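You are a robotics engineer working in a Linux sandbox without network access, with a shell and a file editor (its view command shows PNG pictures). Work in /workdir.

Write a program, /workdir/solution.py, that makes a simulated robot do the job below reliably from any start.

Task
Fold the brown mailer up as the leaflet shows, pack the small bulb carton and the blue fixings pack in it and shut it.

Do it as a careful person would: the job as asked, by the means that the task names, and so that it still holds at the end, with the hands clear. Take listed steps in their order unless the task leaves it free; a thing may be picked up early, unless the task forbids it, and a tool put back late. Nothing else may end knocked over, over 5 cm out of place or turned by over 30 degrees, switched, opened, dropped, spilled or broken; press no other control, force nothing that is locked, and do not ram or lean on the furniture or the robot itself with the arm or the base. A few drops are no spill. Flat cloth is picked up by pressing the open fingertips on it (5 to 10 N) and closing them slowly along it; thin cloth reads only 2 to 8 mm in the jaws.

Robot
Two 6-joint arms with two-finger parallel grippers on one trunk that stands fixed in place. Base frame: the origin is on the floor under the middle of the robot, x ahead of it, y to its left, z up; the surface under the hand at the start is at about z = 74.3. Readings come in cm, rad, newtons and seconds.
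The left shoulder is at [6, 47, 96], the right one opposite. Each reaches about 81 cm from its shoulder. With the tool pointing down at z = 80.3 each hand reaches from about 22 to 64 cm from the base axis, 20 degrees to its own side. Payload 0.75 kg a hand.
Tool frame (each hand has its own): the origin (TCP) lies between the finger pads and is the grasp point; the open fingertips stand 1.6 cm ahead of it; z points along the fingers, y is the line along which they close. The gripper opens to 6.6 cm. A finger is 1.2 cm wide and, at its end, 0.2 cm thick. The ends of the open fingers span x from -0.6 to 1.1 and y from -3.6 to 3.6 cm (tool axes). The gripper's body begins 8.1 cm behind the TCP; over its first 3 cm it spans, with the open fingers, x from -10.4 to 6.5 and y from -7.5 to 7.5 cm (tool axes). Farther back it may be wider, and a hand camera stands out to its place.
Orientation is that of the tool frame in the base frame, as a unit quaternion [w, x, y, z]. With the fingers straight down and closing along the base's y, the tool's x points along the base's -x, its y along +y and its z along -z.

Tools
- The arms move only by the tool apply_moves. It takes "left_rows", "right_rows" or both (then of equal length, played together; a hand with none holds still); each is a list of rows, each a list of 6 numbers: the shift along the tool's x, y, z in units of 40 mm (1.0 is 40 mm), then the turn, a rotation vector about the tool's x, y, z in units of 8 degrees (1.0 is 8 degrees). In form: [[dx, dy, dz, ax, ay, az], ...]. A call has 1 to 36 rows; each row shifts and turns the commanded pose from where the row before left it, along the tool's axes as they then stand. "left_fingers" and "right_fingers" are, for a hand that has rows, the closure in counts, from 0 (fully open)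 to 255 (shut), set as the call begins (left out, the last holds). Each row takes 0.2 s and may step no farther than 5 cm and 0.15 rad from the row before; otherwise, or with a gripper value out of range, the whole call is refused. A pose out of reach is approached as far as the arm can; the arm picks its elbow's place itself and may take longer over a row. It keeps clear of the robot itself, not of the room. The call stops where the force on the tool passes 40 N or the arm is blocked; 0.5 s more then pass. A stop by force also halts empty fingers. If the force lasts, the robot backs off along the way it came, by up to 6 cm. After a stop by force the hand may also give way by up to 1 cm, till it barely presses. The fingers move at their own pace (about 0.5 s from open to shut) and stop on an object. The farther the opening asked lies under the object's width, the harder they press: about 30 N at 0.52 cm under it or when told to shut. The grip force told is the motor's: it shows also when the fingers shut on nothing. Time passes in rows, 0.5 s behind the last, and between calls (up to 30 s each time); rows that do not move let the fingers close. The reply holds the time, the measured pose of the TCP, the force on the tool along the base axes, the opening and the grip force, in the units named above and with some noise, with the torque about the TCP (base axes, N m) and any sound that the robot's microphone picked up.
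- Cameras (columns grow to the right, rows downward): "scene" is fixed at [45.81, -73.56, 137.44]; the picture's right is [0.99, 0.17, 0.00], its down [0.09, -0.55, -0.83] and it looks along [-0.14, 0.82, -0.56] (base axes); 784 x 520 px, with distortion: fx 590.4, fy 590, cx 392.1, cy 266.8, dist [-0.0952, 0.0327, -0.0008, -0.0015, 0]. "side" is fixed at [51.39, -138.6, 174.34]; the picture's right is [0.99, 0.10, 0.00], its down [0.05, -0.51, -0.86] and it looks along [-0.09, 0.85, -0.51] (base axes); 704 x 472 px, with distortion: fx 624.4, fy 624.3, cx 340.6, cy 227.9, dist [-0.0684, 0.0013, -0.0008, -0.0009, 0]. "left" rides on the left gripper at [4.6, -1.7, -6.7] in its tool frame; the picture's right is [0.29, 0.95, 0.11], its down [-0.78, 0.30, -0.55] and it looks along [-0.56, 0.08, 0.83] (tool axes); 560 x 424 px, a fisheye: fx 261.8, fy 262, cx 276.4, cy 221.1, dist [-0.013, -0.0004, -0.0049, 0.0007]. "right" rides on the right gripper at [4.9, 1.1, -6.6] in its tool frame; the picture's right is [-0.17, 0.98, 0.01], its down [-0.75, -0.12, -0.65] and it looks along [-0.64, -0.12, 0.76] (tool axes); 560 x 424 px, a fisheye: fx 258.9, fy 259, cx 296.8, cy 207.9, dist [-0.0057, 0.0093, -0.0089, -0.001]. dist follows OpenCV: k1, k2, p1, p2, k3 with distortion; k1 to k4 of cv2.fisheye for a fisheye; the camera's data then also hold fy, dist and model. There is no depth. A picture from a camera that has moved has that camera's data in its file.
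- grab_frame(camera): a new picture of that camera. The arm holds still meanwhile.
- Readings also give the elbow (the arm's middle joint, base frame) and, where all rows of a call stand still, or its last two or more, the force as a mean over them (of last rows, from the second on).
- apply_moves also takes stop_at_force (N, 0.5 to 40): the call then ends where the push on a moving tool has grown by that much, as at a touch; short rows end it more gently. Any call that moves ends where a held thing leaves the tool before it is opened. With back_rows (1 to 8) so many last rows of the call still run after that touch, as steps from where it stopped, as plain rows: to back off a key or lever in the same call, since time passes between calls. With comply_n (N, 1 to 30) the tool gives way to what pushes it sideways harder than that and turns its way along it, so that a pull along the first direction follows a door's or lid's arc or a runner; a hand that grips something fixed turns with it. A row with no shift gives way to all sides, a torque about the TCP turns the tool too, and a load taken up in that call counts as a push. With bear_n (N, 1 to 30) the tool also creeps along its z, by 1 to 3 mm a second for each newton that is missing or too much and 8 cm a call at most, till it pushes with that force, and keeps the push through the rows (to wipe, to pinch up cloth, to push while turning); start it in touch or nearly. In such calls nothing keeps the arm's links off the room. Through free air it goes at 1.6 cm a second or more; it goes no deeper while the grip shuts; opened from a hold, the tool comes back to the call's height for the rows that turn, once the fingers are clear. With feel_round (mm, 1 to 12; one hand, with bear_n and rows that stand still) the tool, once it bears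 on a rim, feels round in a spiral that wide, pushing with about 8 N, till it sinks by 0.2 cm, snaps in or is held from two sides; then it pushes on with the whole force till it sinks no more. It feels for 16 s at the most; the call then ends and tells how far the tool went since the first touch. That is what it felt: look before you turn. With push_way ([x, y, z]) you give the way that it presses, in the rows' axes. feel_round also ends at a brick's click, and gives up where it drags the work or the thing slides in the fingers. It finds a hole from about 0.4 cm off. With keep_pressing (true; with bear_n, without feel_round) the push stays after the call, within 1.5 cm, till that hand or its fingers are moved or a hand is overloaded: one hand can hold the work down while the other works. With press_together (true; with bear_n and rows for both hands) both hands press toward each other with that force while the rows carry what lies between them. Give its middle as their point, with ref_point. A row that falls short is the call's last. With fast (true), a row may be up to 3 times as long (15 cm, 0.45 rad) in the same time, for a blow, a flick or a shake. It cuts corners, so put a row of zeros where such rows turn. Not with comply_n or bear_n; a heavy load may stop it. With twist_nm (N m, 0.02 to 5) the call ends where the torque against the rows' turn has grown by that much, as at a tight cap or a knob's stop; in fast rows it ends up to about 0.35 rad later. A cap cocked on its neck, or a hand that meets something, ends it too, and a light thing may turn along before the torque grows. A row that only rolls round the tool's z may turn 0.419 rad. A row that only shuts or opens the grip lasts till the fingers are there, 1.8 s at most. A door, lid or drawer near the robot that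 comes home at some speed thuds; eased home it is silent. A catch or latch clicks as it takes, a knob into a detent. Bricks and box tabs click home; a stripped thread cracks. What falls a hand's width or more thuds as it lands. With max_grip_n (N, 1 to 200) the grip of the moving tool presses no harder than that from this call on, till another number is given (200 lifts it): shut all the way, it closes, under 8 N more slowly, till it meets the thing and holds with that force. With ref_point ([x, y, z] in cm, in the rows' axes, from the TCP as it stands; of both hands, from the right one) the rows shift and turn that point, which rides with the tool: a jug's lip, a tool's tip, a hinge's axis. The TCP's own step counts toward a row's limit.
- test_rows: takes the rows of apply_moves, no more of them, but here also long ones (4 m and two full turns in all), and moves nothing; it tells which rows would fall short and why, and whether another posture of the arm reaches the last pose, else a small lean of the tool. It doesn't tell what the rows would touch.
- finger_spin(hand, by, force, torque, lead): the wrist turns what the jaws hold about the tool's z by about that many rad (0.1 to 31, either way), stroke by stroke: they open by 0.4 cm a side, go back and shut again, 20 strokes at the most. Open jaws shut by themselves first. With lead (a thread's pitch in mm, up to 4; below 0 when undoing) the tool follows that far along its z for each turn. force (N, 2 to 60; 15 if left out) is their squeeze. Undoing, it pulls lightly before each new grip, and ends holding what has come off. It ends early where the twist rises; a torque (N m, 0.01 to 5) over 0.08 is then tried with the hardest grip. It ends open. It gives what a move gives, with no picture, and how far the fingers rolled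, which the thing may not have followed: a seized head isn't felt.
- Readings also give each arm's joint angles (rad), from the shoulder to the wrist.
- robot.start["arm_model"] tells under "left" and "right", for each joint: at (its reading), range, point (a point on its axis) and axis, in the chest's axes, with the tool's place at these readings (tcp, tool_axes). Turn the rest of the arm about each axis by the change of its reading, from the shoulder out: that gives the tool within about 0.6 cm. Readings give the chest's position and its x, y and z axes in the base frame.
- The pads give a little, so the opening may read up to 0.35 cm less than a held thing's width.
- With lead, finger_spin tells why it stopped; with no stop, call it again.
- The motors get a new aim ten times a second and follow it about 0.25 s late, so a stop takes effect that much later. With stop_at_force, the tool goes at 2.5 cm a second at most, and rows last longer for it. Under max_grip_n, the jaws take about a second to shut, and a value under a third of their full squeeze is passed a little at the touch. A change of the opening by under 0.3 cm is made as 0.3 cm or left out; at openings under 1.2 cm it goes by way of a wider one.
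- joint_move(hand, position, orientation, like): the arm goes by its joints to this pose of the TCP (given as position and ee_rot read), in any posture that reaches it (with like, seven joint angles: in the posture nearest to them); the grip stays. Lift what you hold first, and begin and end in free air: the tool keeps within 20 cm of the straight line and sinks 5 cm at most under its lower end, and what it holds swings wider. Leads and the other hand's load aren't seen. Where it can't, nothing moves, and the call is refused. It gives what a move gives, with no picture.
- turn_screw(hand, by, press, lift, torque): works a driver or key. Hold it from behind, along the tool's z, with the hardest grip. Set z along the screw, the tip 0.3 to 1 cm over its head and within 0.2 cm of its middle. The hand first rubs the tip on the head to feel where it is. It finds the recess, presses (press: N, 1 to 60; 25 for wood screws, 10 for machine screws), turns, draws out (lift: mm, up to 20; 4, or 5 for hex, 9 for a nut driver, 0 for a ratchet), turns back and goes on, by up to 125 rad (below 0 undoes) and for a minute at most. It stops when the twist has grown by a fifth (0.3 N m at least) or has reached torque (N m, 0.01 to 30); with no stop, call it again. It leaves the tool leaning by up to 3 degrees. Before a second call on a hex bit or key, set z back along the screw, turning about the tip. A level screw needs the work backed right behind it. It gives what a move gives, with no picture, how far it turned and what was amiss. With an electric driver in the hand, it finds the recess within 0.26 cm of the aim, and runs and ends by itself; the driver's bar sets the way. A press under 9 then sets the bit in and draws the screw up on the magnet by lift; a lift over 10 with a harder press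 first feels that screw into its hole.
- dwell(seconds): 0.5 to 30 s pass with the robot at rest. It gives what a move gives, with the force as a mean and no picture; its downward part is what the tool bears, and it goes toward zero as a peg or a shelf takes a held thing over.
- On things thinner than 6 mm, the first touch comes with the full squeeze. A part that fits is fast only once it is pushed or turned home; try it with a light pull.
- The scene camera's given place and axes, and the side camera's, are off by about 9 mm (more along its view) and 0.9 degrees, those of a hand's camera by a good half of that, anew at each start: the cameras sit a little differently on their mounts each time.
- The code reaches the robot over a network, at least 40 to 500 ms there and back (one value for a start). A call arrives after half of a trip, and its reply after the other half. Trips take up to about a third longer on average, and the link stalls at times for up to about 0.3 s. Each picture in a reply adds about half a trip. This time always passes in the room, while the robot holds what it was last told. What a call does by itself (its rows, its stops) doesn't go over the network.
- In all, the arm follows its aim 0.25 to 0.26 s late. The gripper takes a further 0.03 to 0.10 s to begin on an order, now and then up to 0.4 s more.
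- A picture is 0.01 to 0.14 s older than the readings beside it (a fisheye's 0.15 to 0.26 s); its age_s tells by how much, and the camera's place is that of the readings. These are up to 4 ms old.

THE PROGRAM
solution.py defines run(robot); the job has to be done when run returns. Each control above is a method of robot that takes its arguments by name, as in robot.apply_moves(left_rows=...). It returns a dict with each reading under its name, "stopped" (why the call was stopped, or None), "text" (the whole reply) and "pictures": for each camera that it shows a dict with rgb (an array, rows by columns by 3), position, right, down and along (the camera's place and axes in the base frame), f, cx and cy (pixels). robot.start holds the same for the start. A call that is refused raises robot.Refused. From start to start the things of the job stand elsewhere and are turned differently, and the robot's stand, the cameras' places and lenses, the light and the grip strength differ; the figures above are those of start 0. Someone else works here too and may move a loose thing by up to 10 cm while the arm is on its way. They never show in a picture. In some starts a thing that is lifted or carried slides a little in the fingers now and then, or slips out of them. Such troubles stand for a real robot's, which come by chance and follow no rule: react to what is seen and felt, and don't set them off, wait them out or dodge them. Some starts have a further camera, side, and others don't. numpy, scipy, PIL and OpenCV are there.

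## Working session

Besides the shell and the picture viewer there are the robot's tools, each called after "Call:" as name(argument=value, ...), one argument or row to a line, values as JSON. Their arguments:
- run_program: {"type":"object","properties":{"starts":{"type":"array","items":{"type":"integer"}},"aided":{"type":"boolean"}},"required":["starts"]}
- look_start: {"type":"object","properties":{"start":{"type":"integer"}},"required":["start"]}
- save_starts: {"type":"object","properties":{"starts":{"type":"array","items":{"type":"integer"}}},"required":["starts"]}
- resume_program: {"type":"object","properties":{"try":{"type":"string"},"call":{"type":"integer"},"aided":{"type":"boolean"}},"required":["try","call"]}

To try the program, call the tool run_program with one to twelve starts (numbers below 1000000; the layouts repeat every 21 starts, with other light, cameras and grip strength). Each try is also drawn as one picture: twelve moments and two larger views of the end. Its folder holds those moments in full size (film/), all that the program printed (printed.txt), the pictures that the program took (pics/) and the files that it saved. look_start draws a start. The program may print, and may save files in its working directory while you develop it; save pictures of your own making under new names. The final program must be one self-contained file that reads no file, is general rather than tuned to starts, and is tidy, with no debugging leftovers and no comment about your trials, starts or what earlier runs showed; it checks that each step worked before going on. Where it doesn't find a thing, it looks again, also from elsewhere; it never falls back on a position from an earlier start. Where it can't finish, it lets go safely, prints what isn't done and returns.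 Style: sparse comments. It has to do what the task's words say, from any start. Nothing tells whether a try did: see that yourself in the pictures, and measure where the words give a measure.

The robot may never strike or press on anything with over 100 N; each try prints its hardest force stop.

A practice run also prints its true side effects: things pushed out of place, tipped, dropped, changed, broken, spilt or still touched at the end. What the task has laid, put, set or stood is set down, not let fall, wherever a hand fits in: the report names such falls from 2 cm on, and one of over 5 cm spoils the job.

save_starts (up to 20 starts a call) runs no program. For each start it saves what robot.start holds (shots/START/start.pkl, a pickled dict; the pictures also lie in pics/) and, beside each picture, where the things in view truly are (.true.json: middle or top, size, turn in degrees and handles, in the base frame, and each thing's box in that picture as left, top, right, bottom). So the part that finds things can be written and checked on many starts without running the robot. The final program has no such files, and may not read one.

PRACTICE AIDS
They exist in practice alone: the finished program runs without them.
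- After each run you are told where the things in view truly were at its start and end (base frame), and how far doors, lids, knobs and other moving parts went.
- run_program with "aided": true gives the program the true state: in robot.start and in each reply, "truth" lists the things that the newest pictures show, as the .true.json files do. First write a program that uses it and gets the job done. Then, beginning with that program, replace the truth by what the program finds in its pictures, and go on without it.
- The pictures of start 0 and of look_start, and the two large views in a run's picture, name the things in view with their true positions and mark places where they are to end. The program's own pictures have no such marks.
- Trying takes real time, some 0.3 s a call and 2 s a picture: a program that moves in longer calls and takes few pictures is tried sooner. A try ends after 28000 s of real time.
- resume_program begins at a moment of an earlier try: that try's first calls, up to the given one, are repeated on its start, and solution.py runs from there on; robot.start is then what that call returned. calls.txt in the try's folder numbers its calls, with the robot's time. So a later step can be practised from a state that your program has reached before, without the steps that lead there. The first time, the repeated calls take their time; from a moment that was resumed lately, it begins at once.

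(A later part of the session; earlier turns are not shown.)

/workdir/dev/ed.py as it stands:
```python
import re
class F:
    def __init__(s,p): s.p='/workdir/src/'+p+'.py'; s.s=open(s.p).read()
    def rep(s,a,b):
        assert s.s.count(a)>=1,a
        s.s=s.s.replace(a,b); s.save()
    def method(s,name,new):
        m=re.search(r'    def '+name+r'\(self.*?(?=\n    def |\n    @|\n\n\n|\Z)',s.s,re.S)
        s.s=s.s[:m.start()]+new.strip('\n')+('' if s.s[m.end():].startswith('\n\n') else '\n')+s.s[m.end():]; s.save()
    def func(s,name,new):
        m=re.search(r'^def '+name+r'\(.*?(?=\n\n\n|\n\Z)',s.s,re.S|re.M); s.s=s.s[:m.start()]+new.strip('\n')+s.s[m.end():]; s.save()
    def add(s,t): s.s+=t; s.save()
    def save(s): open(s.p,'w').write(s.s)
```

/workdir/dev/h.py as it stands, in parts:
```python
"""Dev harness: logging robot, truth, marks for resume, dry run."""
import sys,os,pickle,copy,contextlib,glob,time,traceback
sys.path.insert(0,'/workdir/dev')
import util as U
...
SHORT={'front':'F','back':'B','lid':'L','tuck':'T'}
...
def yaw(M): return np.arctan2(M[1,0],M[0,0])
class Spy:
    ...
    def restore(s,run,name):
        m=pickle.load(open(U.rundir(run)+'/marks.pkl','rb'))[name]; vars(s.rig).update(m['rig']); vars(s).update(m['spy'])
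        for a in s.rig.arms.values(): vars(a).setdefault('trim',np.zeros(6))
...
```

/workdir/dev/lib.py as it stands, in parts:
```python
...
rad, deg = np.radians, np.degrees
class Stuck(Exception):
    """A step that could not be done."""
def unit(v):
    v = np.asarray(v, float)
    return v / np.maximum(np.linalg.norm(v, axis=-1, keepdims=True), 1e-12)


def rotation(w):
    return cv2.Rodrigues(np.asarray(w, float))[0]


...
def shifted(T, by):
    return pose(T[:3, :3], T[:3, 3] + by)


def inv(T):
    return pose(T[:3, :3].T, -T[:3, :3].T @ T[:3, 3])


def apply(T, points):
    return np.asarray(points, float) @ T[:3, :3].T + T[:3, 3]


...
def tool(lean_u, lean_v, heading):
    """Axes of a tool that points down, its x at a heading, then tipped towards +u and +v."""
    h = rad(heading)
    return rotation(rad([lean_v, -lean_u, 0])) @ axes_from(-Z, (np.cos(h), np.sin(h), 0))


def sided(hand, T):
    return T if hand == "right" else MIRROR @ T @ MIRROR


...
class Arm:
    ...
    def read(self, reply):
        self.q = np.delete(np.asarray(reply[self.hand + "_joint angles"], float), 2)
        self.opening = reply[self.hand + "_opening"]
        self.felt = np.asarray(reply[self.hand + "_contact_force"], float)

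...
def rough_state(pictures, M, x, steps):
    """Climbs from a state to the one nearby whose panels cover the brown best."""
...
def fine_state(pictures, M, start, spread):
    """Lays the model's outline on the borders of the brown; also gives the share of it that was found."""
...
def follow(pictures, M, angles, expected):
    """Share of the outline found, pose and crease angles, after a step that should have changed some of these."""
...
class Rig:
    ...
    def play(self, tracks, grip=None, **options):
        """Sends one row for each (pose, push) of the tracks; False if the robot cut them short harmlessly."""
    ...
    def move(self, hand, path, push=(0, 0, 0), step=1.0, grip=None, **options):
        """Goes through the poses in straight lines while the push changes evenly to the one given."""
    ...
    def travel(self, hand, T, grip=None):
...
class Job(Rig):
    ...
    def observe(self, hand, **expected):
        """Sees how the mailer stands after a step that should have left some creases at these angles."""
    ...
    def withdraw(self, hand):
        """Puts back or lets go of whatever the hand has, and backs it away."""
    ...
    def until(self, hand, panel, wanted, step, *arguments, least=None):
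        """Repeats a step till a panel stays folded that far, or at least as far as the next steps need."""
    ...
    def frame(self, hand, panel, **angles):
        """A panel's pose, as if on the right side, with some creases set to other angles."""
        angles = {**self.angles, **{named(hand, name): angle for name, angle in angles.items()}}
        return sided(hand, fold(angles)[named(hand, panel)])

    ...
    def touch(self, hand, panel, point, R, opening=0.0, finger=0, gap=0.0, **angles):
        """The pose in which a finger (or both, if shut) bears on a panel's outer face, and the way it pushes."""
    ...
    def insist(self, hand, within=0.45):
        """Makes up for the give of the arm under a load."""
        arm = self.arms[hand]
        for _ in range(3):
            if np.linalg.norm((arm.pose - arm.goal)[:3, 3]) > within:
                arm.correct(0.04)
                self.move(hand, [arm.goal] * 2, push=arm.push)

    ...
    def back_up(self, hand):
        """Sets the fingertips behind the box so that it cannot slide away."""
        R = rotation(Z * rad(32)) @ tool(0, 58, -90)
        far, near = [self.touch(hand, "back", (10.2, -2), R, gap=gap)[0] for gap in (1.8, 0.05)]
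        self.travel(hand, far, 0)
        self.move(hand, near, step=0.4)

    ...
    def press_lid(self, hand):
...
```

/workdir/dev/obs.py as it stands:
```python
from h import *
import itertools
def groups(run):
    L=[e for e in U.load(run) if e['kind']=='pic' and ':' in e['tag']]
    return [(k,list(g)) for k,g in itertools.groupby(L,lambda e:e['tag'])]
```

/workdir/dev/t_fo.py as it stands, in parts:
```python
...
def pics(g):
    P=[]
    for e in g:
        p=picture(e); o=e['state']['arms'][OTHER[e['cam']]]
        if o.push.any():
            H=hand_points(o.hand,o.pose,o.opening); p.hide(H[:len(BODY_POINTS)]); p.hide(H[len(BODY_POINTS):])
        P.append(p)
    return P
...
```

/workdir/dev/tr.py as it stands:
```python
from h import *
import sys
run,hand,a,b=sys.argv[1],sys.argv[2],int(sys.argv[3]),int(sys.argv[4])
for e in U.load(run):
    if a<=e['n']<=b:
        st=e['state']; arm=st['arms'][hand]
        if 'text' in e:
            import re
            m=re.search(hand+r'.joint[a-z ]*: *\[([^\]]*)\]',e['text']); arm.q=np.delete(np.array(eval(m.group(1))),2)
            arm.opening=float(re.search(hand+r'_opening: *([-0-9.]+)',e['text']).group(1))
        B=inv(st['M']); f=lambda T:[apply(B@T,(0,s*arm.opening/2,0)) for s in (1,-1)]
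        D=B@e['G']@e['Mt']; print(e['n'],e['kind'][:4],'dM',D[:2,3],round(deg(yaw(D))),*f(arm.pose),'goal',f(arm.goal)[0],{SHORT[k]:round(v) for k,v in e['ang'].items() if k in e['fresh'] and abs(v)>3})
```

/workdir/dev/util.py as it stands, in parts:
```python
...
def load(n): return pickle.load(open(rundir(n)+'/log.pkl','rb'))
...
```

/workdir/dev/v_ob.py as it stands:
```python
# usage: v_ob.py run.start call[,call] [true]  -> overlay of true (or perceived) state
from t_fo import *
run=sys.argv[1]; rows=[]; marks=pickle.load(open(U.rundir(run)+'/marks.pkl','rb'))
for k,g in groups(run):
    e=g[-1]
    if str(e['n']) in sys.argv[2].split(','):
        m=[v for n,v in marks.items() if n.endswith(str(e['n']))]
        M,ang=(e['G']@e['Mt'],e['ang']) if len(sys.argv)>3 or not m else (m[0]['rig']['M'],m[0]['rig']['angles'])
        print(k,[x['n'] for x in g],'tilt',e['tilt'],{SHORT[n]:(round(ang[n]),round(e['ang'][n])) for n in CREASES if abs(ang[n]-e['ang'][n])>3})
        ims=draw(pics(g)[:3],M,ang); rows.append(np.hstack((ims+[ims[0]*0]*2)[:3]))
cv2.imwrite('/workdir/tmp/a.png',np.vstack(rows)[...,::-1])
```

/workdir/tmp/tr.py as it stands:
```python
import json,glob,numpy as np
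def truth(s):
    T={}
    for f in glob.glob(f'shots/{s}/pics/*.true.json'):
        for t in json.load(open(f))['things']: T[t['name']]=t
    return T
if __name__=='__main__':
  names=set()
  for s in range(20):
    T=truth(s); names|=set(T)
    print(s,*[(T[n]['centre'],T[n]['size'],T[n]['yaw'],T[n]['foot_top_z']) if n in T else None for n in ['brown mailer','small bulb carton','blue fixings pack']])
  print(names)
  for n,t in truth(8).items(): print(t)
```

```bash
cd /workdir/dev; cat > t_lid.py <<'E'
from h import *
import sys,re
def hand(e,h):
    arm=e['state']['arms'][h]; m=re.search(h+r'.joint[a-z ]*: *\[([^\]]*)\]',e['text']); arm.q=np.delete(np.array(eval(m.group(1))),2); return arm
for run in sys.argv[1].split(','):
    out=[]; last=None
    for e in U.load(run):
        if e['kind']!='pic' and {'shut_lid','press_lid'}&set(e['where']) and 'observe' not in e['where']:
            B=inv(e['state']['M']); D=B@e['G']@e['Mt']; r=hand(e,'right'); lag=B[:3,:3]@(r.pose-r.goal)[:3,3]
            v=np.array([e['ang']['lid'],e['ang']['tuck'],10*D[0,3]])
            if v[0]>40 and (last is None or abs(v-last).max()>2): out.append((f"{e['n']}:" if len(sys.argv)>2 or not out else '')+f"{v[0]:.0f}/{v[1]:.0f} {D[0,3]:.1f}"+(f" t{e['tilt']:.0f}" if e['tilt'] else '')+(f" y{deg(yaw(D)):.0f} lag{lag[0]:.1f},{lag[2]:.1f}" if len(sys.argv)>2 else '')); last=v
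    print(run,'|'.join(out),'end',round(e['ang']['lid']),round(e['ang']['tuck']))
E
python3 t_lid.py 57.2,57.11,57.13,58.3,58.4,58.9,60.15,60.19,60.17
python3 - <<'E'
import re
s=open('/workdir/dev/tr.py').read()
s=s.replace("for e in U.load(run):","said={}\nfor e in U.load(run):").replace("""{SHORT[k]:round(v) for k,v in e['ang'].items() if k in e['fresh'] and abs(v)>3})""","""*[SHORT[k]+str(round(v)) for k,v in e['ang'].items() if k in e['fresh'] and abs(v-said.get(k,0))>1.5 and not said.update({k:v})])""").replace("import sys","import sys\nnp.set_printoptions(precision=1)")
open('/workdir/dev/tr.py','w').write(s)
E
```

```text
57.2 633:49/90 0.2|54/98 1.1|54/101 0.9|53/109 0.7|58/111 0.7|66/112 0.6|71/114 0.5|70/103 -0.4|76/101 -0.7|84/95 -0.7|91/88 -0.7 end 91 88
57.11 644:48/87 0.0|54/95 1.0|53/98 0.9|58/100 0.8|60/103 0.7|69/104 0.6|69/104 -0.7|75/101 -1.0|83/96 -1.1|91/88 -1.1 end 91 88
57.13 640:48/89 0.1|54/96 1.0|53/100 0.7|58/103 0.6|63/106 0.5|70/106 0.5|70/103 -0.4|75/101 -0.8|82/96 -0.8|91/88 -0.8 end 91 88
58.3 610:49/88 0.0|53/98 0.7|58/102 0.5|60/105 0.5|72/107 0.3|70/104 -0.7|75/101 -1.1|83/96 -1.2|91/88 -1.2 end 91 88
58.4 624:53/90 0.4|53/88 0.6|56/99 1.4|55/111 0.8|61/112 0.8|68/112 0.6|75/115 0.5|71/104 -0.1|79/99 -0.7|85/94 -0.8|92/88 -0.9|92/88 -1.1 end 92 88
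58.9 631:46/89 0.2|52/99 1.1|51/102 1.0|57/106 0.8|57/112 0.5|64/113 0.5|70/113 0.5|69/104 -0.5|75/101 -0.9|82/97 -1.0|91/88 -1.0 end 91 88
60.15 648:48/87 0.1|52/97 0.8|52/101 0.6|56/103 0.6|62/106 0.5|70/110 0.3|68/104 -0.4|75/101 -0.6|82/96 -0.7|91/88 -0.7 end 91 88
60.19 648:48/89 0.2|54/94 1.2|54/99 0.9|60/102 0.8|60/103 0.6|64/106 0.6|65/107 0.4|72/107 0.4|70/104 -0.6|76/101 -1.2|82/97 -2.1|82/97 0.1|92/88 0.2 end 92 88
60.17 598:49/89 0.1|55/96 0.9|60/100 0.8|60/105 0.9|61/96 0.7|79/58 -0.0|85/53 -0.0|86/49 -0.0|67/51 -0.9|43/51 0.0|47/52 1.1|52/52 2.8|56/52 3.2|59/52 3.6|60/52 3.2|60/52 2.8|62/63 2.8|61/65 2.8|63/65 2.7|67/66 2.7|73/67 2.6|77/75 2.7 t1|78/60 2.8|83/60 2.8|85/60 2.8|59/58 2.7|56/58 2.7 end 46 58
```

```bash
cd /workdir/dev; cat > t_fr.py <<'E'
from t_fo import *
real=lib.raised_angle; got={}
def spy(pictures,M,x,name):
    got[name]=x[6+CREASES.index(name)]; return real(pictures,M,x,name)
lib.raised_angle=spy
for run in sys.argv[1].split(','):
    out=[]
    for k,g in groups(run):
        e=g[-1]
        if 'bend' not in k or 'front' not in e['expect']: continue
        share,M,ang=follow(pics(g),e['state']['M'],e['before'],e['expect']); D=inv(e['G']@e['Mt'])@M
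        out+=[f"{e['n']} fit{got.get('front',-1):.0f} ra{ang['front']:.0f} true{e['ang']['front']:.0f} x{M[0,3]:.1f} y{deg(yaw(M)):.0f} du{D[0,3]:.2f} n{len(g)}"]
    print(run,*out,sep=' | ')
E
python3 t_fr.py 57.2,57.11,57.13,58.3,58.4,58.9,60.15,60.16,60.17,60.19; python3 v_ob.py 60.19 282 true
```

```text
57.2 | 241 fit-1 ra31 true31 x47.9 y23 du-0.31 n2 | 256 fit85 ra85 true87 x49.2 y26 du-0.12 n2
57.11 | 288 fit85 ra29 true30 x49.2 y22 du-0.05 n2 | 300 fit85 ra85 true88 x49.9 y23 du0.02 n2
57.13 | 259 fit85 ra31 true31 x48.4 y23 du-0.11 n2 | 271 fit76 ra85 true86 x49.8 y27 du0.01 n2 | 286 fit86 ra89 true91 x50.6 y30 du0.03 n2
58.3 | 268 fit89 ra87 true89 x43.6 y1 du-0.08 n2
58.4 | 279 fit94 ra91 true93 x43.7 y1 du0.01 n2
58.9 | 287 fit94 ra93 true94 x43.2 y0 du-0.13 n2
60.15 | 306 fit87 ra85 true87 x43.4 y-0 du-0.04 n2
60.16 | 292 fit87 ra85 true86 x43.6 y-1 du0.06 n2
60.17 | 261 fit88 ra85 true88 x43.4 y-3 du0.03 n2
60.19 | 282 fit87 ra79 true86 x42.8 y-1 du-0.10 n2 | 294 fit88 ra79 true87 x42.8 y-1 du-0.14 n2 | 306 fit88 ra79 true87 x42.8 y-1 du-0.13 n2
11:bend [280, 282] tilt 0 {}
```

View /workdir/tmp/a.png

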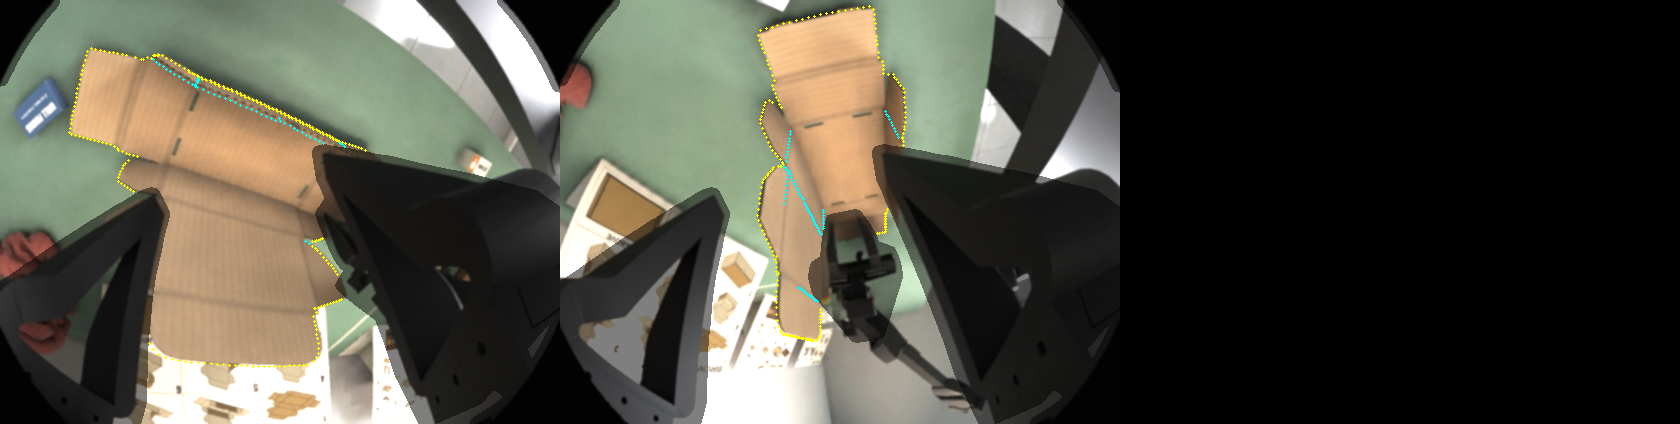

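```bash
cd /workdir/dev; cp -r ../src ../tmp/src_060; python3 - <<'E'
from ed import F
f=F('35_track')
f.rep('''    starts = [hoped] + [rough_state(pictures, M, x, steps) for x in [hoped, old][:1 + changed.any()]]
    fits = [fine_state(pictures, M, x, spread) for x in starts]
''','''    fits = [fine_state(pictures, M, x, spread) for x in (hoped, rough_state(pictures, M, hoped, steps))]
    if changed.any():
        partly = np.r_[max(fits, key=lambda fit: fit[0])[1][:6], (0.7 * old + 0.3 * hoped)[6:]]
        fits += [fine_state(pictures, M, rough_state(pictures, M, x, steps), spread) for x in (old, partly)]
''')
f.rep(''' > 25 or name == "front" and found[name] > 60:''',' > 25:')
f.rep('A raised ear or front wall has','A raised ear has')
E
./build; python3 t_fr.py 57.2,57.11,57.13,58.3,58.4,58.9,60.15,60.16,60.17,60.19
```

```text
57.2 | 241 fit-1 ra31 true31 x47.9 y23 du-0.31 n2 | 256 fit-1 ra85 true87 x49.2 y26 du-0.12 n2
57.11 | 288 fit-1 ra29 true30 x49.2 y22 du-0.05 n2 | 300 fit-1 ra85 true88 x49.9 y23 du0.02 n2
57.13 | 259 fit-1 ra31 true31 x48.4 y23 du-0.11 n2 | 271 fit-1 ra76 true86 x49.8 y27 du0.01 n2 | 286 fit-1 ra86 true91 x50.6 y30 du0.03 n2
58.3 | 268 fit-1 ra89 true89 x43.6 y1 du-0.08 n2
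58.4 | 279 fit-1 ra94 true93 x43.7 y1 du0.01 n2
58.9 | 287 fit-1 ra94 true94 x43.2 y0 du-0.13 n2
60.15 | 306 fit-1 ra87 true87 x43.4 y-0 du-0.04 n2
60.16 | 292 fit-1 ra87 true86 x43.6 y-1 du0.06 n2
60.17 | 261 fit-1 ra88 true88 x43.4 y-3 du0.03 n2
60.19 | 282 fit-1 ra87 true86 x42.8 y-1 du-0.10 n2 | 294 fit-1 ra88 true87 x42.8 y-1 du-0.14 n2 | 306 fit-1 ra88 true87 x42.8 y-1 du-0.13 n2
```

```bash
cd /workdir/dev; cat > t_e3.py <<'E'
from t_fo import *
for run in sys.argv[1].split(','):
    out=[]; low=1
    for k,g in groups(run):
        e=g[-1]
        if not e['expect'] or len(sys.argv)>2 and sys.argv[2] not in k: continue
        share,M,ang=follow(pics(g[:3]),e['state']['M'],e['before'],e['expect']); low=min(low,share)
        fresh=set().union(*[x['fresh'] for x in g])
        bad=[f"{SHORT[n]}{ang[n]:.0f}/{e['ang'][n]:.0f}" for n in e['expect'] if abs(ang[n]-e['ang'][n])>(4 if n==list(e['expect'])[0] else 14)]
        if bad: out+=[f"{e['n']} "+' '.join(bad)]
    print(run,round(low,2),*out,sep=' | ')
E
(python3 t_e3.py 57.2,57.11,57.13,58.3,58.4 > ../tmp/e1.txt &) ; python3 t_e3.py 58.9,60.15,60.16,60.17,60.19; sleep 10; cat ../tmp/e1.txt
```

```text
58.9 | 0.88 | 657 L86/91
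60.15 | 0.87 | 678 L86/91
60.16 | 0.87 | 612 rw90/94
60.17 | 0.13 | 623 T86/51 | 674 L54/46
60.19 | 0.83 | 691 L86/92
57.2 | 0.86 | 661 L102/91
57.11 | 0.82 | 674 L86/91
57.13 | 0.9 | 271 F76/86 | 286 F86/91 | 665 L86/91
58.3 | 0.85 | 637 L86/91
58.4 | 0.83 | 653 L86/92
```

```bash
cd /workdir/dev; python3 - <<'E'
from ed import F
f=F('50_job')
f.method('shut_lid','''
    def corner(self, hand, lid, tuck, inset, opening):
        """A pose with one fingertip on the lid and the other on the tuck."""
        rear = apply(self.frame(hand, "lid", lid=lid), (21.71 - inset, 0, 0))
        line = apply(self.frame(hand, "tuck", lid=lid, tuck=tuck), [(u, 0, 0) for u in np.arange(23.5, 29, 0.02)])
        across = unit(line[np.argmin(np.abs(np.linalg.norm(line - rear, axis=1) - opening))] - rear)
        R = rotation(Y * np.arcsin(across[2])) @ tool(0, np.interp(lid, (0, 50), (36, 12)), -90)
        return self.at(hand, R, rear, -opening / 2 * Y)

    def lower_lid(self, hand):
        """Brings the lid half way down, with the tuck square to it and the other hand behind the box."""
        lid, tuck = self.angles["lid"], self.angles["tuck"]
        R = sided(hand, inv(self.M) @ self.corner(hand, lid, 90, 1.8, 4.4))[:3, :3]

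        def onto(angle, gap=0.0):
            return self.touch(hand, "tuck", (25.5, 0), R, 4.4, 1, gap, tuck=angle)[0]

        if lid > 25:
            self.back_up(OTHER[hand])
        self.travel(hand, shifted(onto(tuck, 1.2), 0.7 * Z), 4.4)
        self.move(hand, [onto(angle) for angle in np.linspace(tuck, 90, 6)], step=0.6)
        self.move(hand, self.corner(hand, lid, 92, 2, 4.4), push=-3 * Z)
        self.move(hand, [self.corner(hand, angle, 92, 2, 4.4) for angle in np.linspace(lid, 48, 12)], push=-3 * Z)
        self.angles.update(lid=45, tuck=95)
        if lid <= 25:
            self.back_up(OTHER[hand])

    def tuck_in(self, hand):
        """Steers the tuck down behind the front wall. Where it lands on the wall, the box is pushed closer."""
        other, ahead = OTHER[hand], self.M[:3, 0]
        arm, behind = self.arms[hand], self.arms[other].goal

        def steer(*lids):
            for lid in lids:
                self.move(hand, [self.corner(hand, lid, 118, 2.3, 3.1)] * 2, push=2 * ahead - 3 * Z, step=0.4, grip=3.1)
                self.insist(other, 0.3)

        steer(48)
        for closer in 0.3, 0.7, 1.1:
            self.move(other, [shifted(behind, -closer * ahead)] * 2)
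            steer(55, 62, 69)
            if (arm.pose - arm.goal)[2, 3] < 0.6:
                self.arms[other].trim *= 0
                self.play({hand: [(self.corner(hand, 70, 95, 2.2, 4.6), -3 * Z)] * 3,
                           other: [(shifted(behind, 0.5 * ahead), 0 * Z)] * 3}, {hand: 4.6})
                return
            steer(50)
        raise Stuck("the tuck does not pass the front wall")

    def shut_lid(self, hand):
        other = OTHER[hand]
        try:
            self.lower_lid(hand)
            self.tuck_in(hand)
            for lid in 77, 84, 92:
                T = self.at(hand, tool(25, 12, -90), apply(self.frame(hand, "lid", lid=lid), (19.7, 0, 0)), -2.3 * Y)
                self.move(hand, [T, T], push=-4 * Z, step=0.4)
            self.move(hand, shifted(T, -5 * T[:3, 2]), step=0.5)
        except Stuck:
            self.withdraw(hand)
        self.move(other, shifted(self.arms[other].goal, 2.5 * self.M[:3, 0]))
        self.angles["tuck"] = 55
        self.observe(hand, lid=90, tuck=90)
''')
f.rep('np.linspace(self.angles["lid"] - 8, 92, 10)','np.linspace(min(self.angles["lid"], 86) - 8, 92, 10)')
f.rep('''        self.until("right", "lid", 83, self.press_lid)
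''','''        self.press_lid("right")
        self.until("right", "lid", 83, self.press_lid)
''')
E
./build; cd ..; dev/mk 17 <<'E' | tail -5
def main(j,s):
    s.restore('60.17','fold_wing593')
    j.until("right", "lid", 66, j.shut_lid)
    j.press_lid("right")
E
```

```text
calls 633 time 64
```

Call:
resume_program(
  try="060_start17",
  call=593,
  aided=true,
)

```text
start 17: the program ran to its end; ended at 1371 s after 46 calls; force stops 0; side effects: none; picture: runs/061_start17/film.png
truly, at the start (base frame, cm): brown mailer middle [33.1, -2.1, 73.6], turned -119.0 degrees; small bulb carton middle [33.2, -34.0, 75.2], turned -90.0 degrees; brown mailer inside top [33.5, -2.3, 73.8], turned -119.0 degrees; blue fixings pack middle [35.7, 24.7, 74.3], turned -91.0 degrees; brown mailer right lid wing middle [42.5, -19.2, 73.6], turned to 0.0 degrees (shut 90.0, open 0.0); brown mailer right back ear middle [34.7, -16.0, 73.6], turned to 0.0 degrees (shut 90.0, open 0.0); brown mailer lid middle [47.5, -10.1, 73.6], turned to -0.0 degrees (shut 90.0, open 0.0); brown mailer back wall middle [40.4, -6.2, 73.6], turned to -0.0 degrees (shut 90.0, open 0.0); brown mailer tuck flap middle [54.3, -13.9, 73.6], turned to -0.0 degrees (shut 90.0, open 0.0); brown mailer right outer wall middle [27.2, -12.8, 73.6], turned to -0.0 degrees (shut 90.0, open 0.0); brown mailer right wall top middle [25.6, -15.7, 73.6], turned to 0.0 degrees (shut 90.0, open 0.0); brown mailer left front ear middle [31.5, 11.8, 73.6], turned to -0.0 degrees (shut 90.0, open 0.0); brown mailer right inner wall middle [24.1, -18.4, 73.6], turned to 0.0 degrees (shut 90.0, open 0.0); brown mailer left outer wall middle [39.1, 8.6, 73.6], turned to -0.0 degrees (shut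 90.0, open 0.0); brown mailer left wall top middle [40.7, 11.4, 73.6], turned to 0.0 degrees (shut 90.0, open 0.0); brown mailer left inner wall middle [42.2, 14.2, 73.6], turned to 0.0 degrees (shut 90.0, open 0.0)
truly, at the end (base frame, cm): brown mailer middle [35.2, -0.1, 73.6], turned -86.0 degrees; small bulb carton middle [36.0, -4.2, 75.5], turned 4.0 degrees; brown mailer inside top [35.6, -0.1, 73.8], turned -86.0 degrees; blue fixings pack middle [35.9, 3.5, 74.6], turned -177.0 degrees; brown mailer right wall top middle [35.9, -9.1, 79.5], turned to 80.6 degrees (shut 90.0, open 0.0); brown mailer left wall top middle [34.5, 8.9, 79.5], turned to 83.8 degrees (shut 90.0, open 0.0); brown mailer right outer wall middle [35.9, -9.5, 76.6], turned to 89.6 degrees (shut 90.0, open 0.0); brown mailer left outer wall middle [34.5, 9.2, 76.6], turned to 89.5 degrees (shut 90.0, open 0.0); brown mailer left back ear middle [37.4, 9.1, 76.4], turned to 89.5 degrees (shut 90.0, open 0.0); brown mailer right inner wall middle [35.9, -8.8, 76.7], turned to 98.6 degrees (shut 90.0, open 0.0); brown mailer right lid wing middle [35.9, -8.1, 77.1], turned to 95.4 degrees (shut 90.0, open 0.0); brown mailer left inner wall middle [34.5, 8.5, 76.7], turned to 95.4 degrees (shut 90.0, open 0.0); brown mailer right front ear middle [32.8, -9.4, 76.4], turned to 89.5 degrees (shut 90.0, open 0.0); brown mailer left lid wing middle [34.6, 7.9, 77.1], turned to 94.5 degrees (shut 90.0, open 0.0); brown mailer right back ear middle [38.9, -8.9, 76.4], turned to 89.5 degrees (shut 90.0, open 0.0); brown mailer left front ear middle [31.4, 8.6, 76.4], turned to 89.5 degrees (shut 90.0, open 0.0)
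truly, parts that move: brown mailer right lid wing turns from 90 (shut) to 0 (open) degrees: 0 at the start, 0 to 167.2 on the way, 95.4 at the end; brown mailer right back ear turns from 90 (shut) to 0 (open) degrees: 0 at the start, -32.9 to 154.9 on the way, 89.5 at the end; brown mailer lid turns from 90 (shut) to 0 (open) degrees: -0 at the start, -1.4 to 91.5 on the way, 91.5 at the end; brown mailer back wall turns from 90 (shut) to 0 (open) degrees: -0 at the start, -0.1 to 146 on the way, 91.1 at the end; brown mailer tuck flap turns from 90 (shut) to 0 (open) degrees: -0 at the start, -0 to 109.5 on the way, 88.1 at the end; brown mailer right outer wall turns from 90 (shut) to 0 (open) degrees: -0 at the start, -0.1 to 90.5 on the way, 89.6 at the end; brown mailer right wall top turns from 90 (shut) to 0 (open) degrees: 0 at the start, -0.5 to 99.2 on the way, 80.6 at the end; brown mailer left front ear turns from 90 (shut) to 0 (open) degrees: -0 at the start, -25.7 to 159.9 on the way, 89.5 at the end
```

```bash
cd /workdir; dev/o; cd dev; python3 t_lid.py 61.17 v
```

```text
== runs/061_start17
627 shut_lid L86/92 lt77/84 li101/95|639 press_lid L87/92
61.17 598:50/87 0.2 y0 lag-0.4,-0.4|602:55/98 1.0 y3 lag-0.3,-0.6|605:55/100 0.9 y3 lag-0.3,-0.5|607:59/103 0.8 y4 lag-0.2,-0.5|610:60/106 0.6 y4 lag-0.4,-0.6|611:67/108 0.5 y4 lag-0.3,-0.7|612:73/109 0.3 y4 lag-0.3,-0.7|613:71/103 0.1 y4 lag0.2,-0.5|614:77/100 -0.1 y4 lag0.3,-0.4|615:85/95 -0.1 y4 lag0.4,-0.4|616:92/88 -0.3 y4 lag0.2,-0.1|628:92/88 0.0 y-0 lag0.0,-0.1 end 92 88
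```

```bash
cd /workdir/dev; python3 - <<'E'
from ed import F
f=F('50_job')
f.rep('for closer in 0.3, 0.7, 1.1:','for closer in 0.5, 0.9, 1.3:')
f.rep('(arm.pose - arm.goal)[2, 3] < 0.6:','(arm.pose - arm.goal)[2, 3] < 0.45:')
E
./build; cd ..; dev/mk 17 <<'E' | tail -5
import inspect,textwrap
def variant(j,name,*pairs):
    src=textwrap.dedent(inspect.getsource(getattr(type(j),name)))
    for a,b in pairs: assert a in src; src=src.replace(a,b)
    d={}; exec(src,vars(lib),d); return lambda *a:d[name](j,*a)
def main(j,s):
    s.restore('60.17','fold_wing593')
    j.tuck_in=variant(j,'tuck_in',('0.5, 0.9, 1.3','-0.6, -0.4'))
    j.shut_lid('right')
    j.tuck_in=variant(j,'tuck_in',('0.5, 0.9, 1.3','-0.4, 0.5, 0.9'))
    j.until("right", "lid", 66, j.shut_lid)
    j.press_lid("right")
E
```

```text
calls 633 time 64
```

Call:
resume_program(
  try="060_start17",
  call=593,
  aided=true,
)

```text
start 17: the program ran to its end; ended at 1511 s after 128 calls; force stops 0; side effects: none; picture: runs/062_start17/film.png
truly, at the start (base frame, cm): brown mailer middle [33.1, -2.1, 73.6], turned -119.0 degrees; small bulb carton middle [33.2, -34.0, 75.2], turned -90.0 degrees; brown mailer inside top [33.5, -2.3, 73.8], turned -119.0 degrees; blue fixings pack middle [35.7, 24.7, 74.3], turned -91.0 degrees; brown mailer right lid wing middle [42.5, -19.2, 73.6], turned to 0.0 degrees (shut 90.0, open 0.0); brown mailer right back ear middle [34.7, -16.0, 73.6], turned to 0.0 degrees (shut 90.0, open 0.0); brown mailer lid middle [47.5, -10.1, 73.6], turned to -0.0 degrees (shut 90.0, open 0.0); brown mailer back wall middle [40.4, -6.2, 73.6], turned to -0.0 degrees (shut 90.0, open 0.0); brown mailer tuck flap middle [54.3, -13.9, 73.6], turned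 to -0.0 degrees (shut 90.0, open 0.0); brown mailer right outer wall middle [27.2, -12.8, 73.6], turned to -0.0 degrees (shut 90.0, open 0.0); brown mailer right wall top middle [25.6, -15.7, 73.6], turned to 0.0 degrees (shut 90.0, open 0.0); brown mailer left front ear middle [31.5, 11.8, 73.6], turned to -0.0 degrees (shut 90.0, open 0.0); brown mailer right inner wall middle [24.1, -18.4, 73.6], turned to 0.0 degrees (shut 90.0, open 0.0); brown mailer left outer wall middle [39.1, 8.6, 73.6], turned to -0.0 degrees (shut 90.0, open 0.0); brown mailer left wall top middle [40.7, 11.4, 73.6], turned to 0.0 degrees (shut 90.0, open 0.0); brown mailer left inner wall middle [42.2, 14.2, 73.6], turned to 0.0 degrees (shut 90.0, open 0.0)
truly, at the end (base frame, cm): brown mailer middle [36.8, 1.6, 73.6], turned -53.0 degrees; small bulb carton middle [39.4, -1.9, 75.5], turned 35.0 degrees; blue fixings pack middle [34.9, 5.8, 74.6], turned -147.0 degrees; brown mailer right wall top middle [42.2, -5.7, 79.5], turned to 80.7 degrees (shut 90.0, open 0.0); brown mailer left wall top middle [31.4, 8.8, 79.5], turned to 83.9 degrees (shut 90.0, open 0.0); brown mailer right outer wall middle [42.4, -5.9, 76.6], turned to 89.6 degrees (shut 90.0, open 0.0); brown mailer right inner wall middle [41.9, -5.4, 76.7], turned to 98.5 degrees (shut 90.0, open 0.0); brown mailer right lid wing middle [41.6, -4.8, 77.1], turned to 95.2 degrees (shut 90.0, open 0.0); brown mailer left outer wall middle [31.2, 9.0, 76.6], turned to 89.5 degrees (shut 90.0, open 0.0); brown mailer left lid wing middle [32.0, 8.0, 77.1], turned to 94.3 degrees (shut 90.0, open 0.0); brown mailer left inner wall middle [31.6, 8.5, 76.7], turned to 95.3 degrees (shut 90.0, open 0.0); brown mailer back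 wall middle [41.0, 4.8, 76.6], turned to 91.1 degrees (shut 90.0, open 0.0); brown mailer front wall middle [32.4, -1.7, 76.5], turned to 89.4 degrees (shut 90.0, open 0.0); brown mailer tuck flap middle [32.7, -1.5, 76.4], turned to 88.1 degrees (shut 90.0, open 0.0); brown mailer lid middle [36.8, 1.6, 79.2], turned to 91.5 degrees (shut 90.0, open 0.0); black lamp holder middle [59.7, 42.2, 76.3], turned -115.0 degrees
truly, parts that move: brown mailer right lid wing turns from 90 (shut) to 0 (open) degrees: 0 at the start, 0 to 95.4 on the way, 95.2 at the end; brown mailer right back ear turns from 90 (shut) to 0 (open) degrees: 0 at the start, 0 to 0 on the way, 0 at the end; brown mailer lid turns from 90 (shut) to 0 (open) degrees: -0 at the start, -0.1 to 91.5 on the way, 91.5 at the end; brown mailer back wall turns from 90 (shut) to 0 (open) degrees: -0 at the start, -0 to 91.3 on the way, 91.1 at the end; brown mailer tuck flap turns from 90 (shut) to 0 (open) degrees: -0 at the start, -0 to 120 on the way, 88.1 at the end; brown mailer right outer wall turns from 90 (shut) to 0 (open) degrees: -0 at the start, -0 to 89.6 on the way, 89.6 at the end; brown mailer right wall top turns from 90 (shut) to 0 (open) degrees: 0 at the start, 0 to 80.7 on the way, 80.7 at the end; brown mailer left front ear turns from 90 (shut) to 0 (open) degrees: -0 at the start, -0 to -0 on the way, -0 at the end
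```

```bash
cd /workdir; dev/o; cd dev; python3 t_lid.py 62.17 v
```

```text
== runs/062_start17
625 shut_lid moved -0.2,-0.6,8 L53 T67/48 lt77/84 li101/95|665 shut_lid share[78] moved 2.4,2.6,21 L43|709 shut_lid moved -1.1,-0.4,8 L89/92|721 press_lid L91
62.17 598:50/89 0.1 y0 lag-0.3,-0.4|602:55/97 0.9 y2 lag-0.4,-0.5|607:61/99 0.9 y3 lag-0.3,-0.5|609:67/95 1.2 y5 lag-0.1,-0.4|610:72/92 1.3 y6 lag-0.1,-0.2|611:74/76 1.0 y6 lag-0.3,-0.6|612:80/56 0.9 y7 lag0.0,-0.5|613:85/55 0.9 y7 lag0.1,-0.3|614:87/39 0.9 y7 lag0.2,0.4|615:67/48 -0.5 y7 lag0.2,-0.3|626:51/48 0.2 y-0 lag0.0,-0.1|631:58/45 1.3 y-0 lag-1.1,0.2|632:62/39 1.6 y0 lag-1.6,-0.3|633:62/34 1.7 y1 lag-1.9,-0.8|634:63/43 2.7 t5 y2 lag-1.7,-0.4|636:60/43 2.4 t2 y2 lag-2.0,-0.4|639:60/48 2.3 y2 lag-1.7,-0.1|643:64/50 2.2 y2 lag-1.6,-0.2|647:66/57 2.3 t1 y3 lag-1.1,0.3|651:69/82 2.3 y8 lag-0.6,-0.7|652:76/67 2.3 y8 lag-0.7,-0.7|653:81/68 2.3 y8 lag-0.5,-0.6|654:84/67 2.3 y8 lag-0.5,-0.2|655:58/58 1.6 y10 lag0.0,-0.3|656:51/56 3.3 y6 lag0.0,-0.3|666:43/55 0.2 y-0 lag0.1,-0.1|671:50/73 0.4 y0 lag-0.2,-0.2|672:53/74 0.4 y1 lag-0.5,-0.8|673:58/74 0.6 y3 lag-0.3,-0.8|674:59/90 1.3 y5 lag-0.2,-0.7|676:59/92 1.2 y5 lag-0.2,-0.7|677:58/99 0.9 y5 lag-0.2,-0.7|679:62/98 0.9 y5 lag-0.0,-0.3|683:61/106 1.0 y6 lag0.7,1.2|684:54/98 1.0 y6 lag-0.0,-0.2|685:54/101 0.8 y8 lag-0.0,-0.2|686:61/105 0.7 y8 lag-0.1,-0.6|688:60/119 -0.1 y8 lag-0.1,-0.7|690:67/120 -0.2 y7 lag-0.1,-0.6|694:73/117 -0.1 t1 y6 lag-0.1,-0.7|695:68/105 -0.2 t3 y7 lag0.4,0.0|696:80/98 -0.9 y8 lag-0.1,-0.6|697:87/93 -1.1 y8 lag-0.1,-0.6|698:92/88 -1.0 y8 lag0.1,-0.1|710:92/88 0.0 y-0 lag0.2,-0.2|712:92/88 0.2 y-0 lag-0.2,0.1 end 92 88
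```

```bash
cd /workdir/dev; python3 - <<'E'
from ed import F
f=F('50_job')
f.method('lower_lid','''
    def lower_lid(self, hand):
        """Brings the lid half way down, with the tuck square to it and the other hand behind the box."""
        lid = self.angles["lid"]
        R = sided(hand, inv(self.M) @ self.corner(hand, lid, 90, 1.8, 4.4))[:3, :3]
        path, ways = zip(*[self.touch(hand, "tuck", (25.5, 0), R, 4.4, 1, tuck=tuck) for tuck in range(45, 91, 9)])
        if lid > 25:
            self.back_up(OTHER[hand])
        self.travel(hand, shifted(path[0], -1.2 * ways[0]), 4.4)
        self.move(hand, path, step=0.6)
        self.move(hand, self.corner(hand, lid, 92, 2, 4.4), push=-3 * Z)
        self.move(hand, [self.corner(hand, angle, 92, 2, 4.4) for angle in np.linspace(lid, 48, 12)], push=-3 * Z)
        self.angles.update(lid=45, tuck=95)
        if lid <= 25:
            self.back_up(OTHER[hand])
''')
f.rep('self.move(other, shifted(self.arms[other].goal, 2.5 * self.M[:3, 0]))','self.move(other, shifted(self.arms[other].pose, 2.5 * self.M[:3, 0]))')
E
./build; cd ..; dev/full 18 | tail -3
```

```text
   warn 167: {'ltable': 0.91} ['raise_walls', 'raise_back', 'until', 'bend']
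The mailer is folded, packed and shut. Not all four tabs were heard to click.
calls 707 time 1276
```

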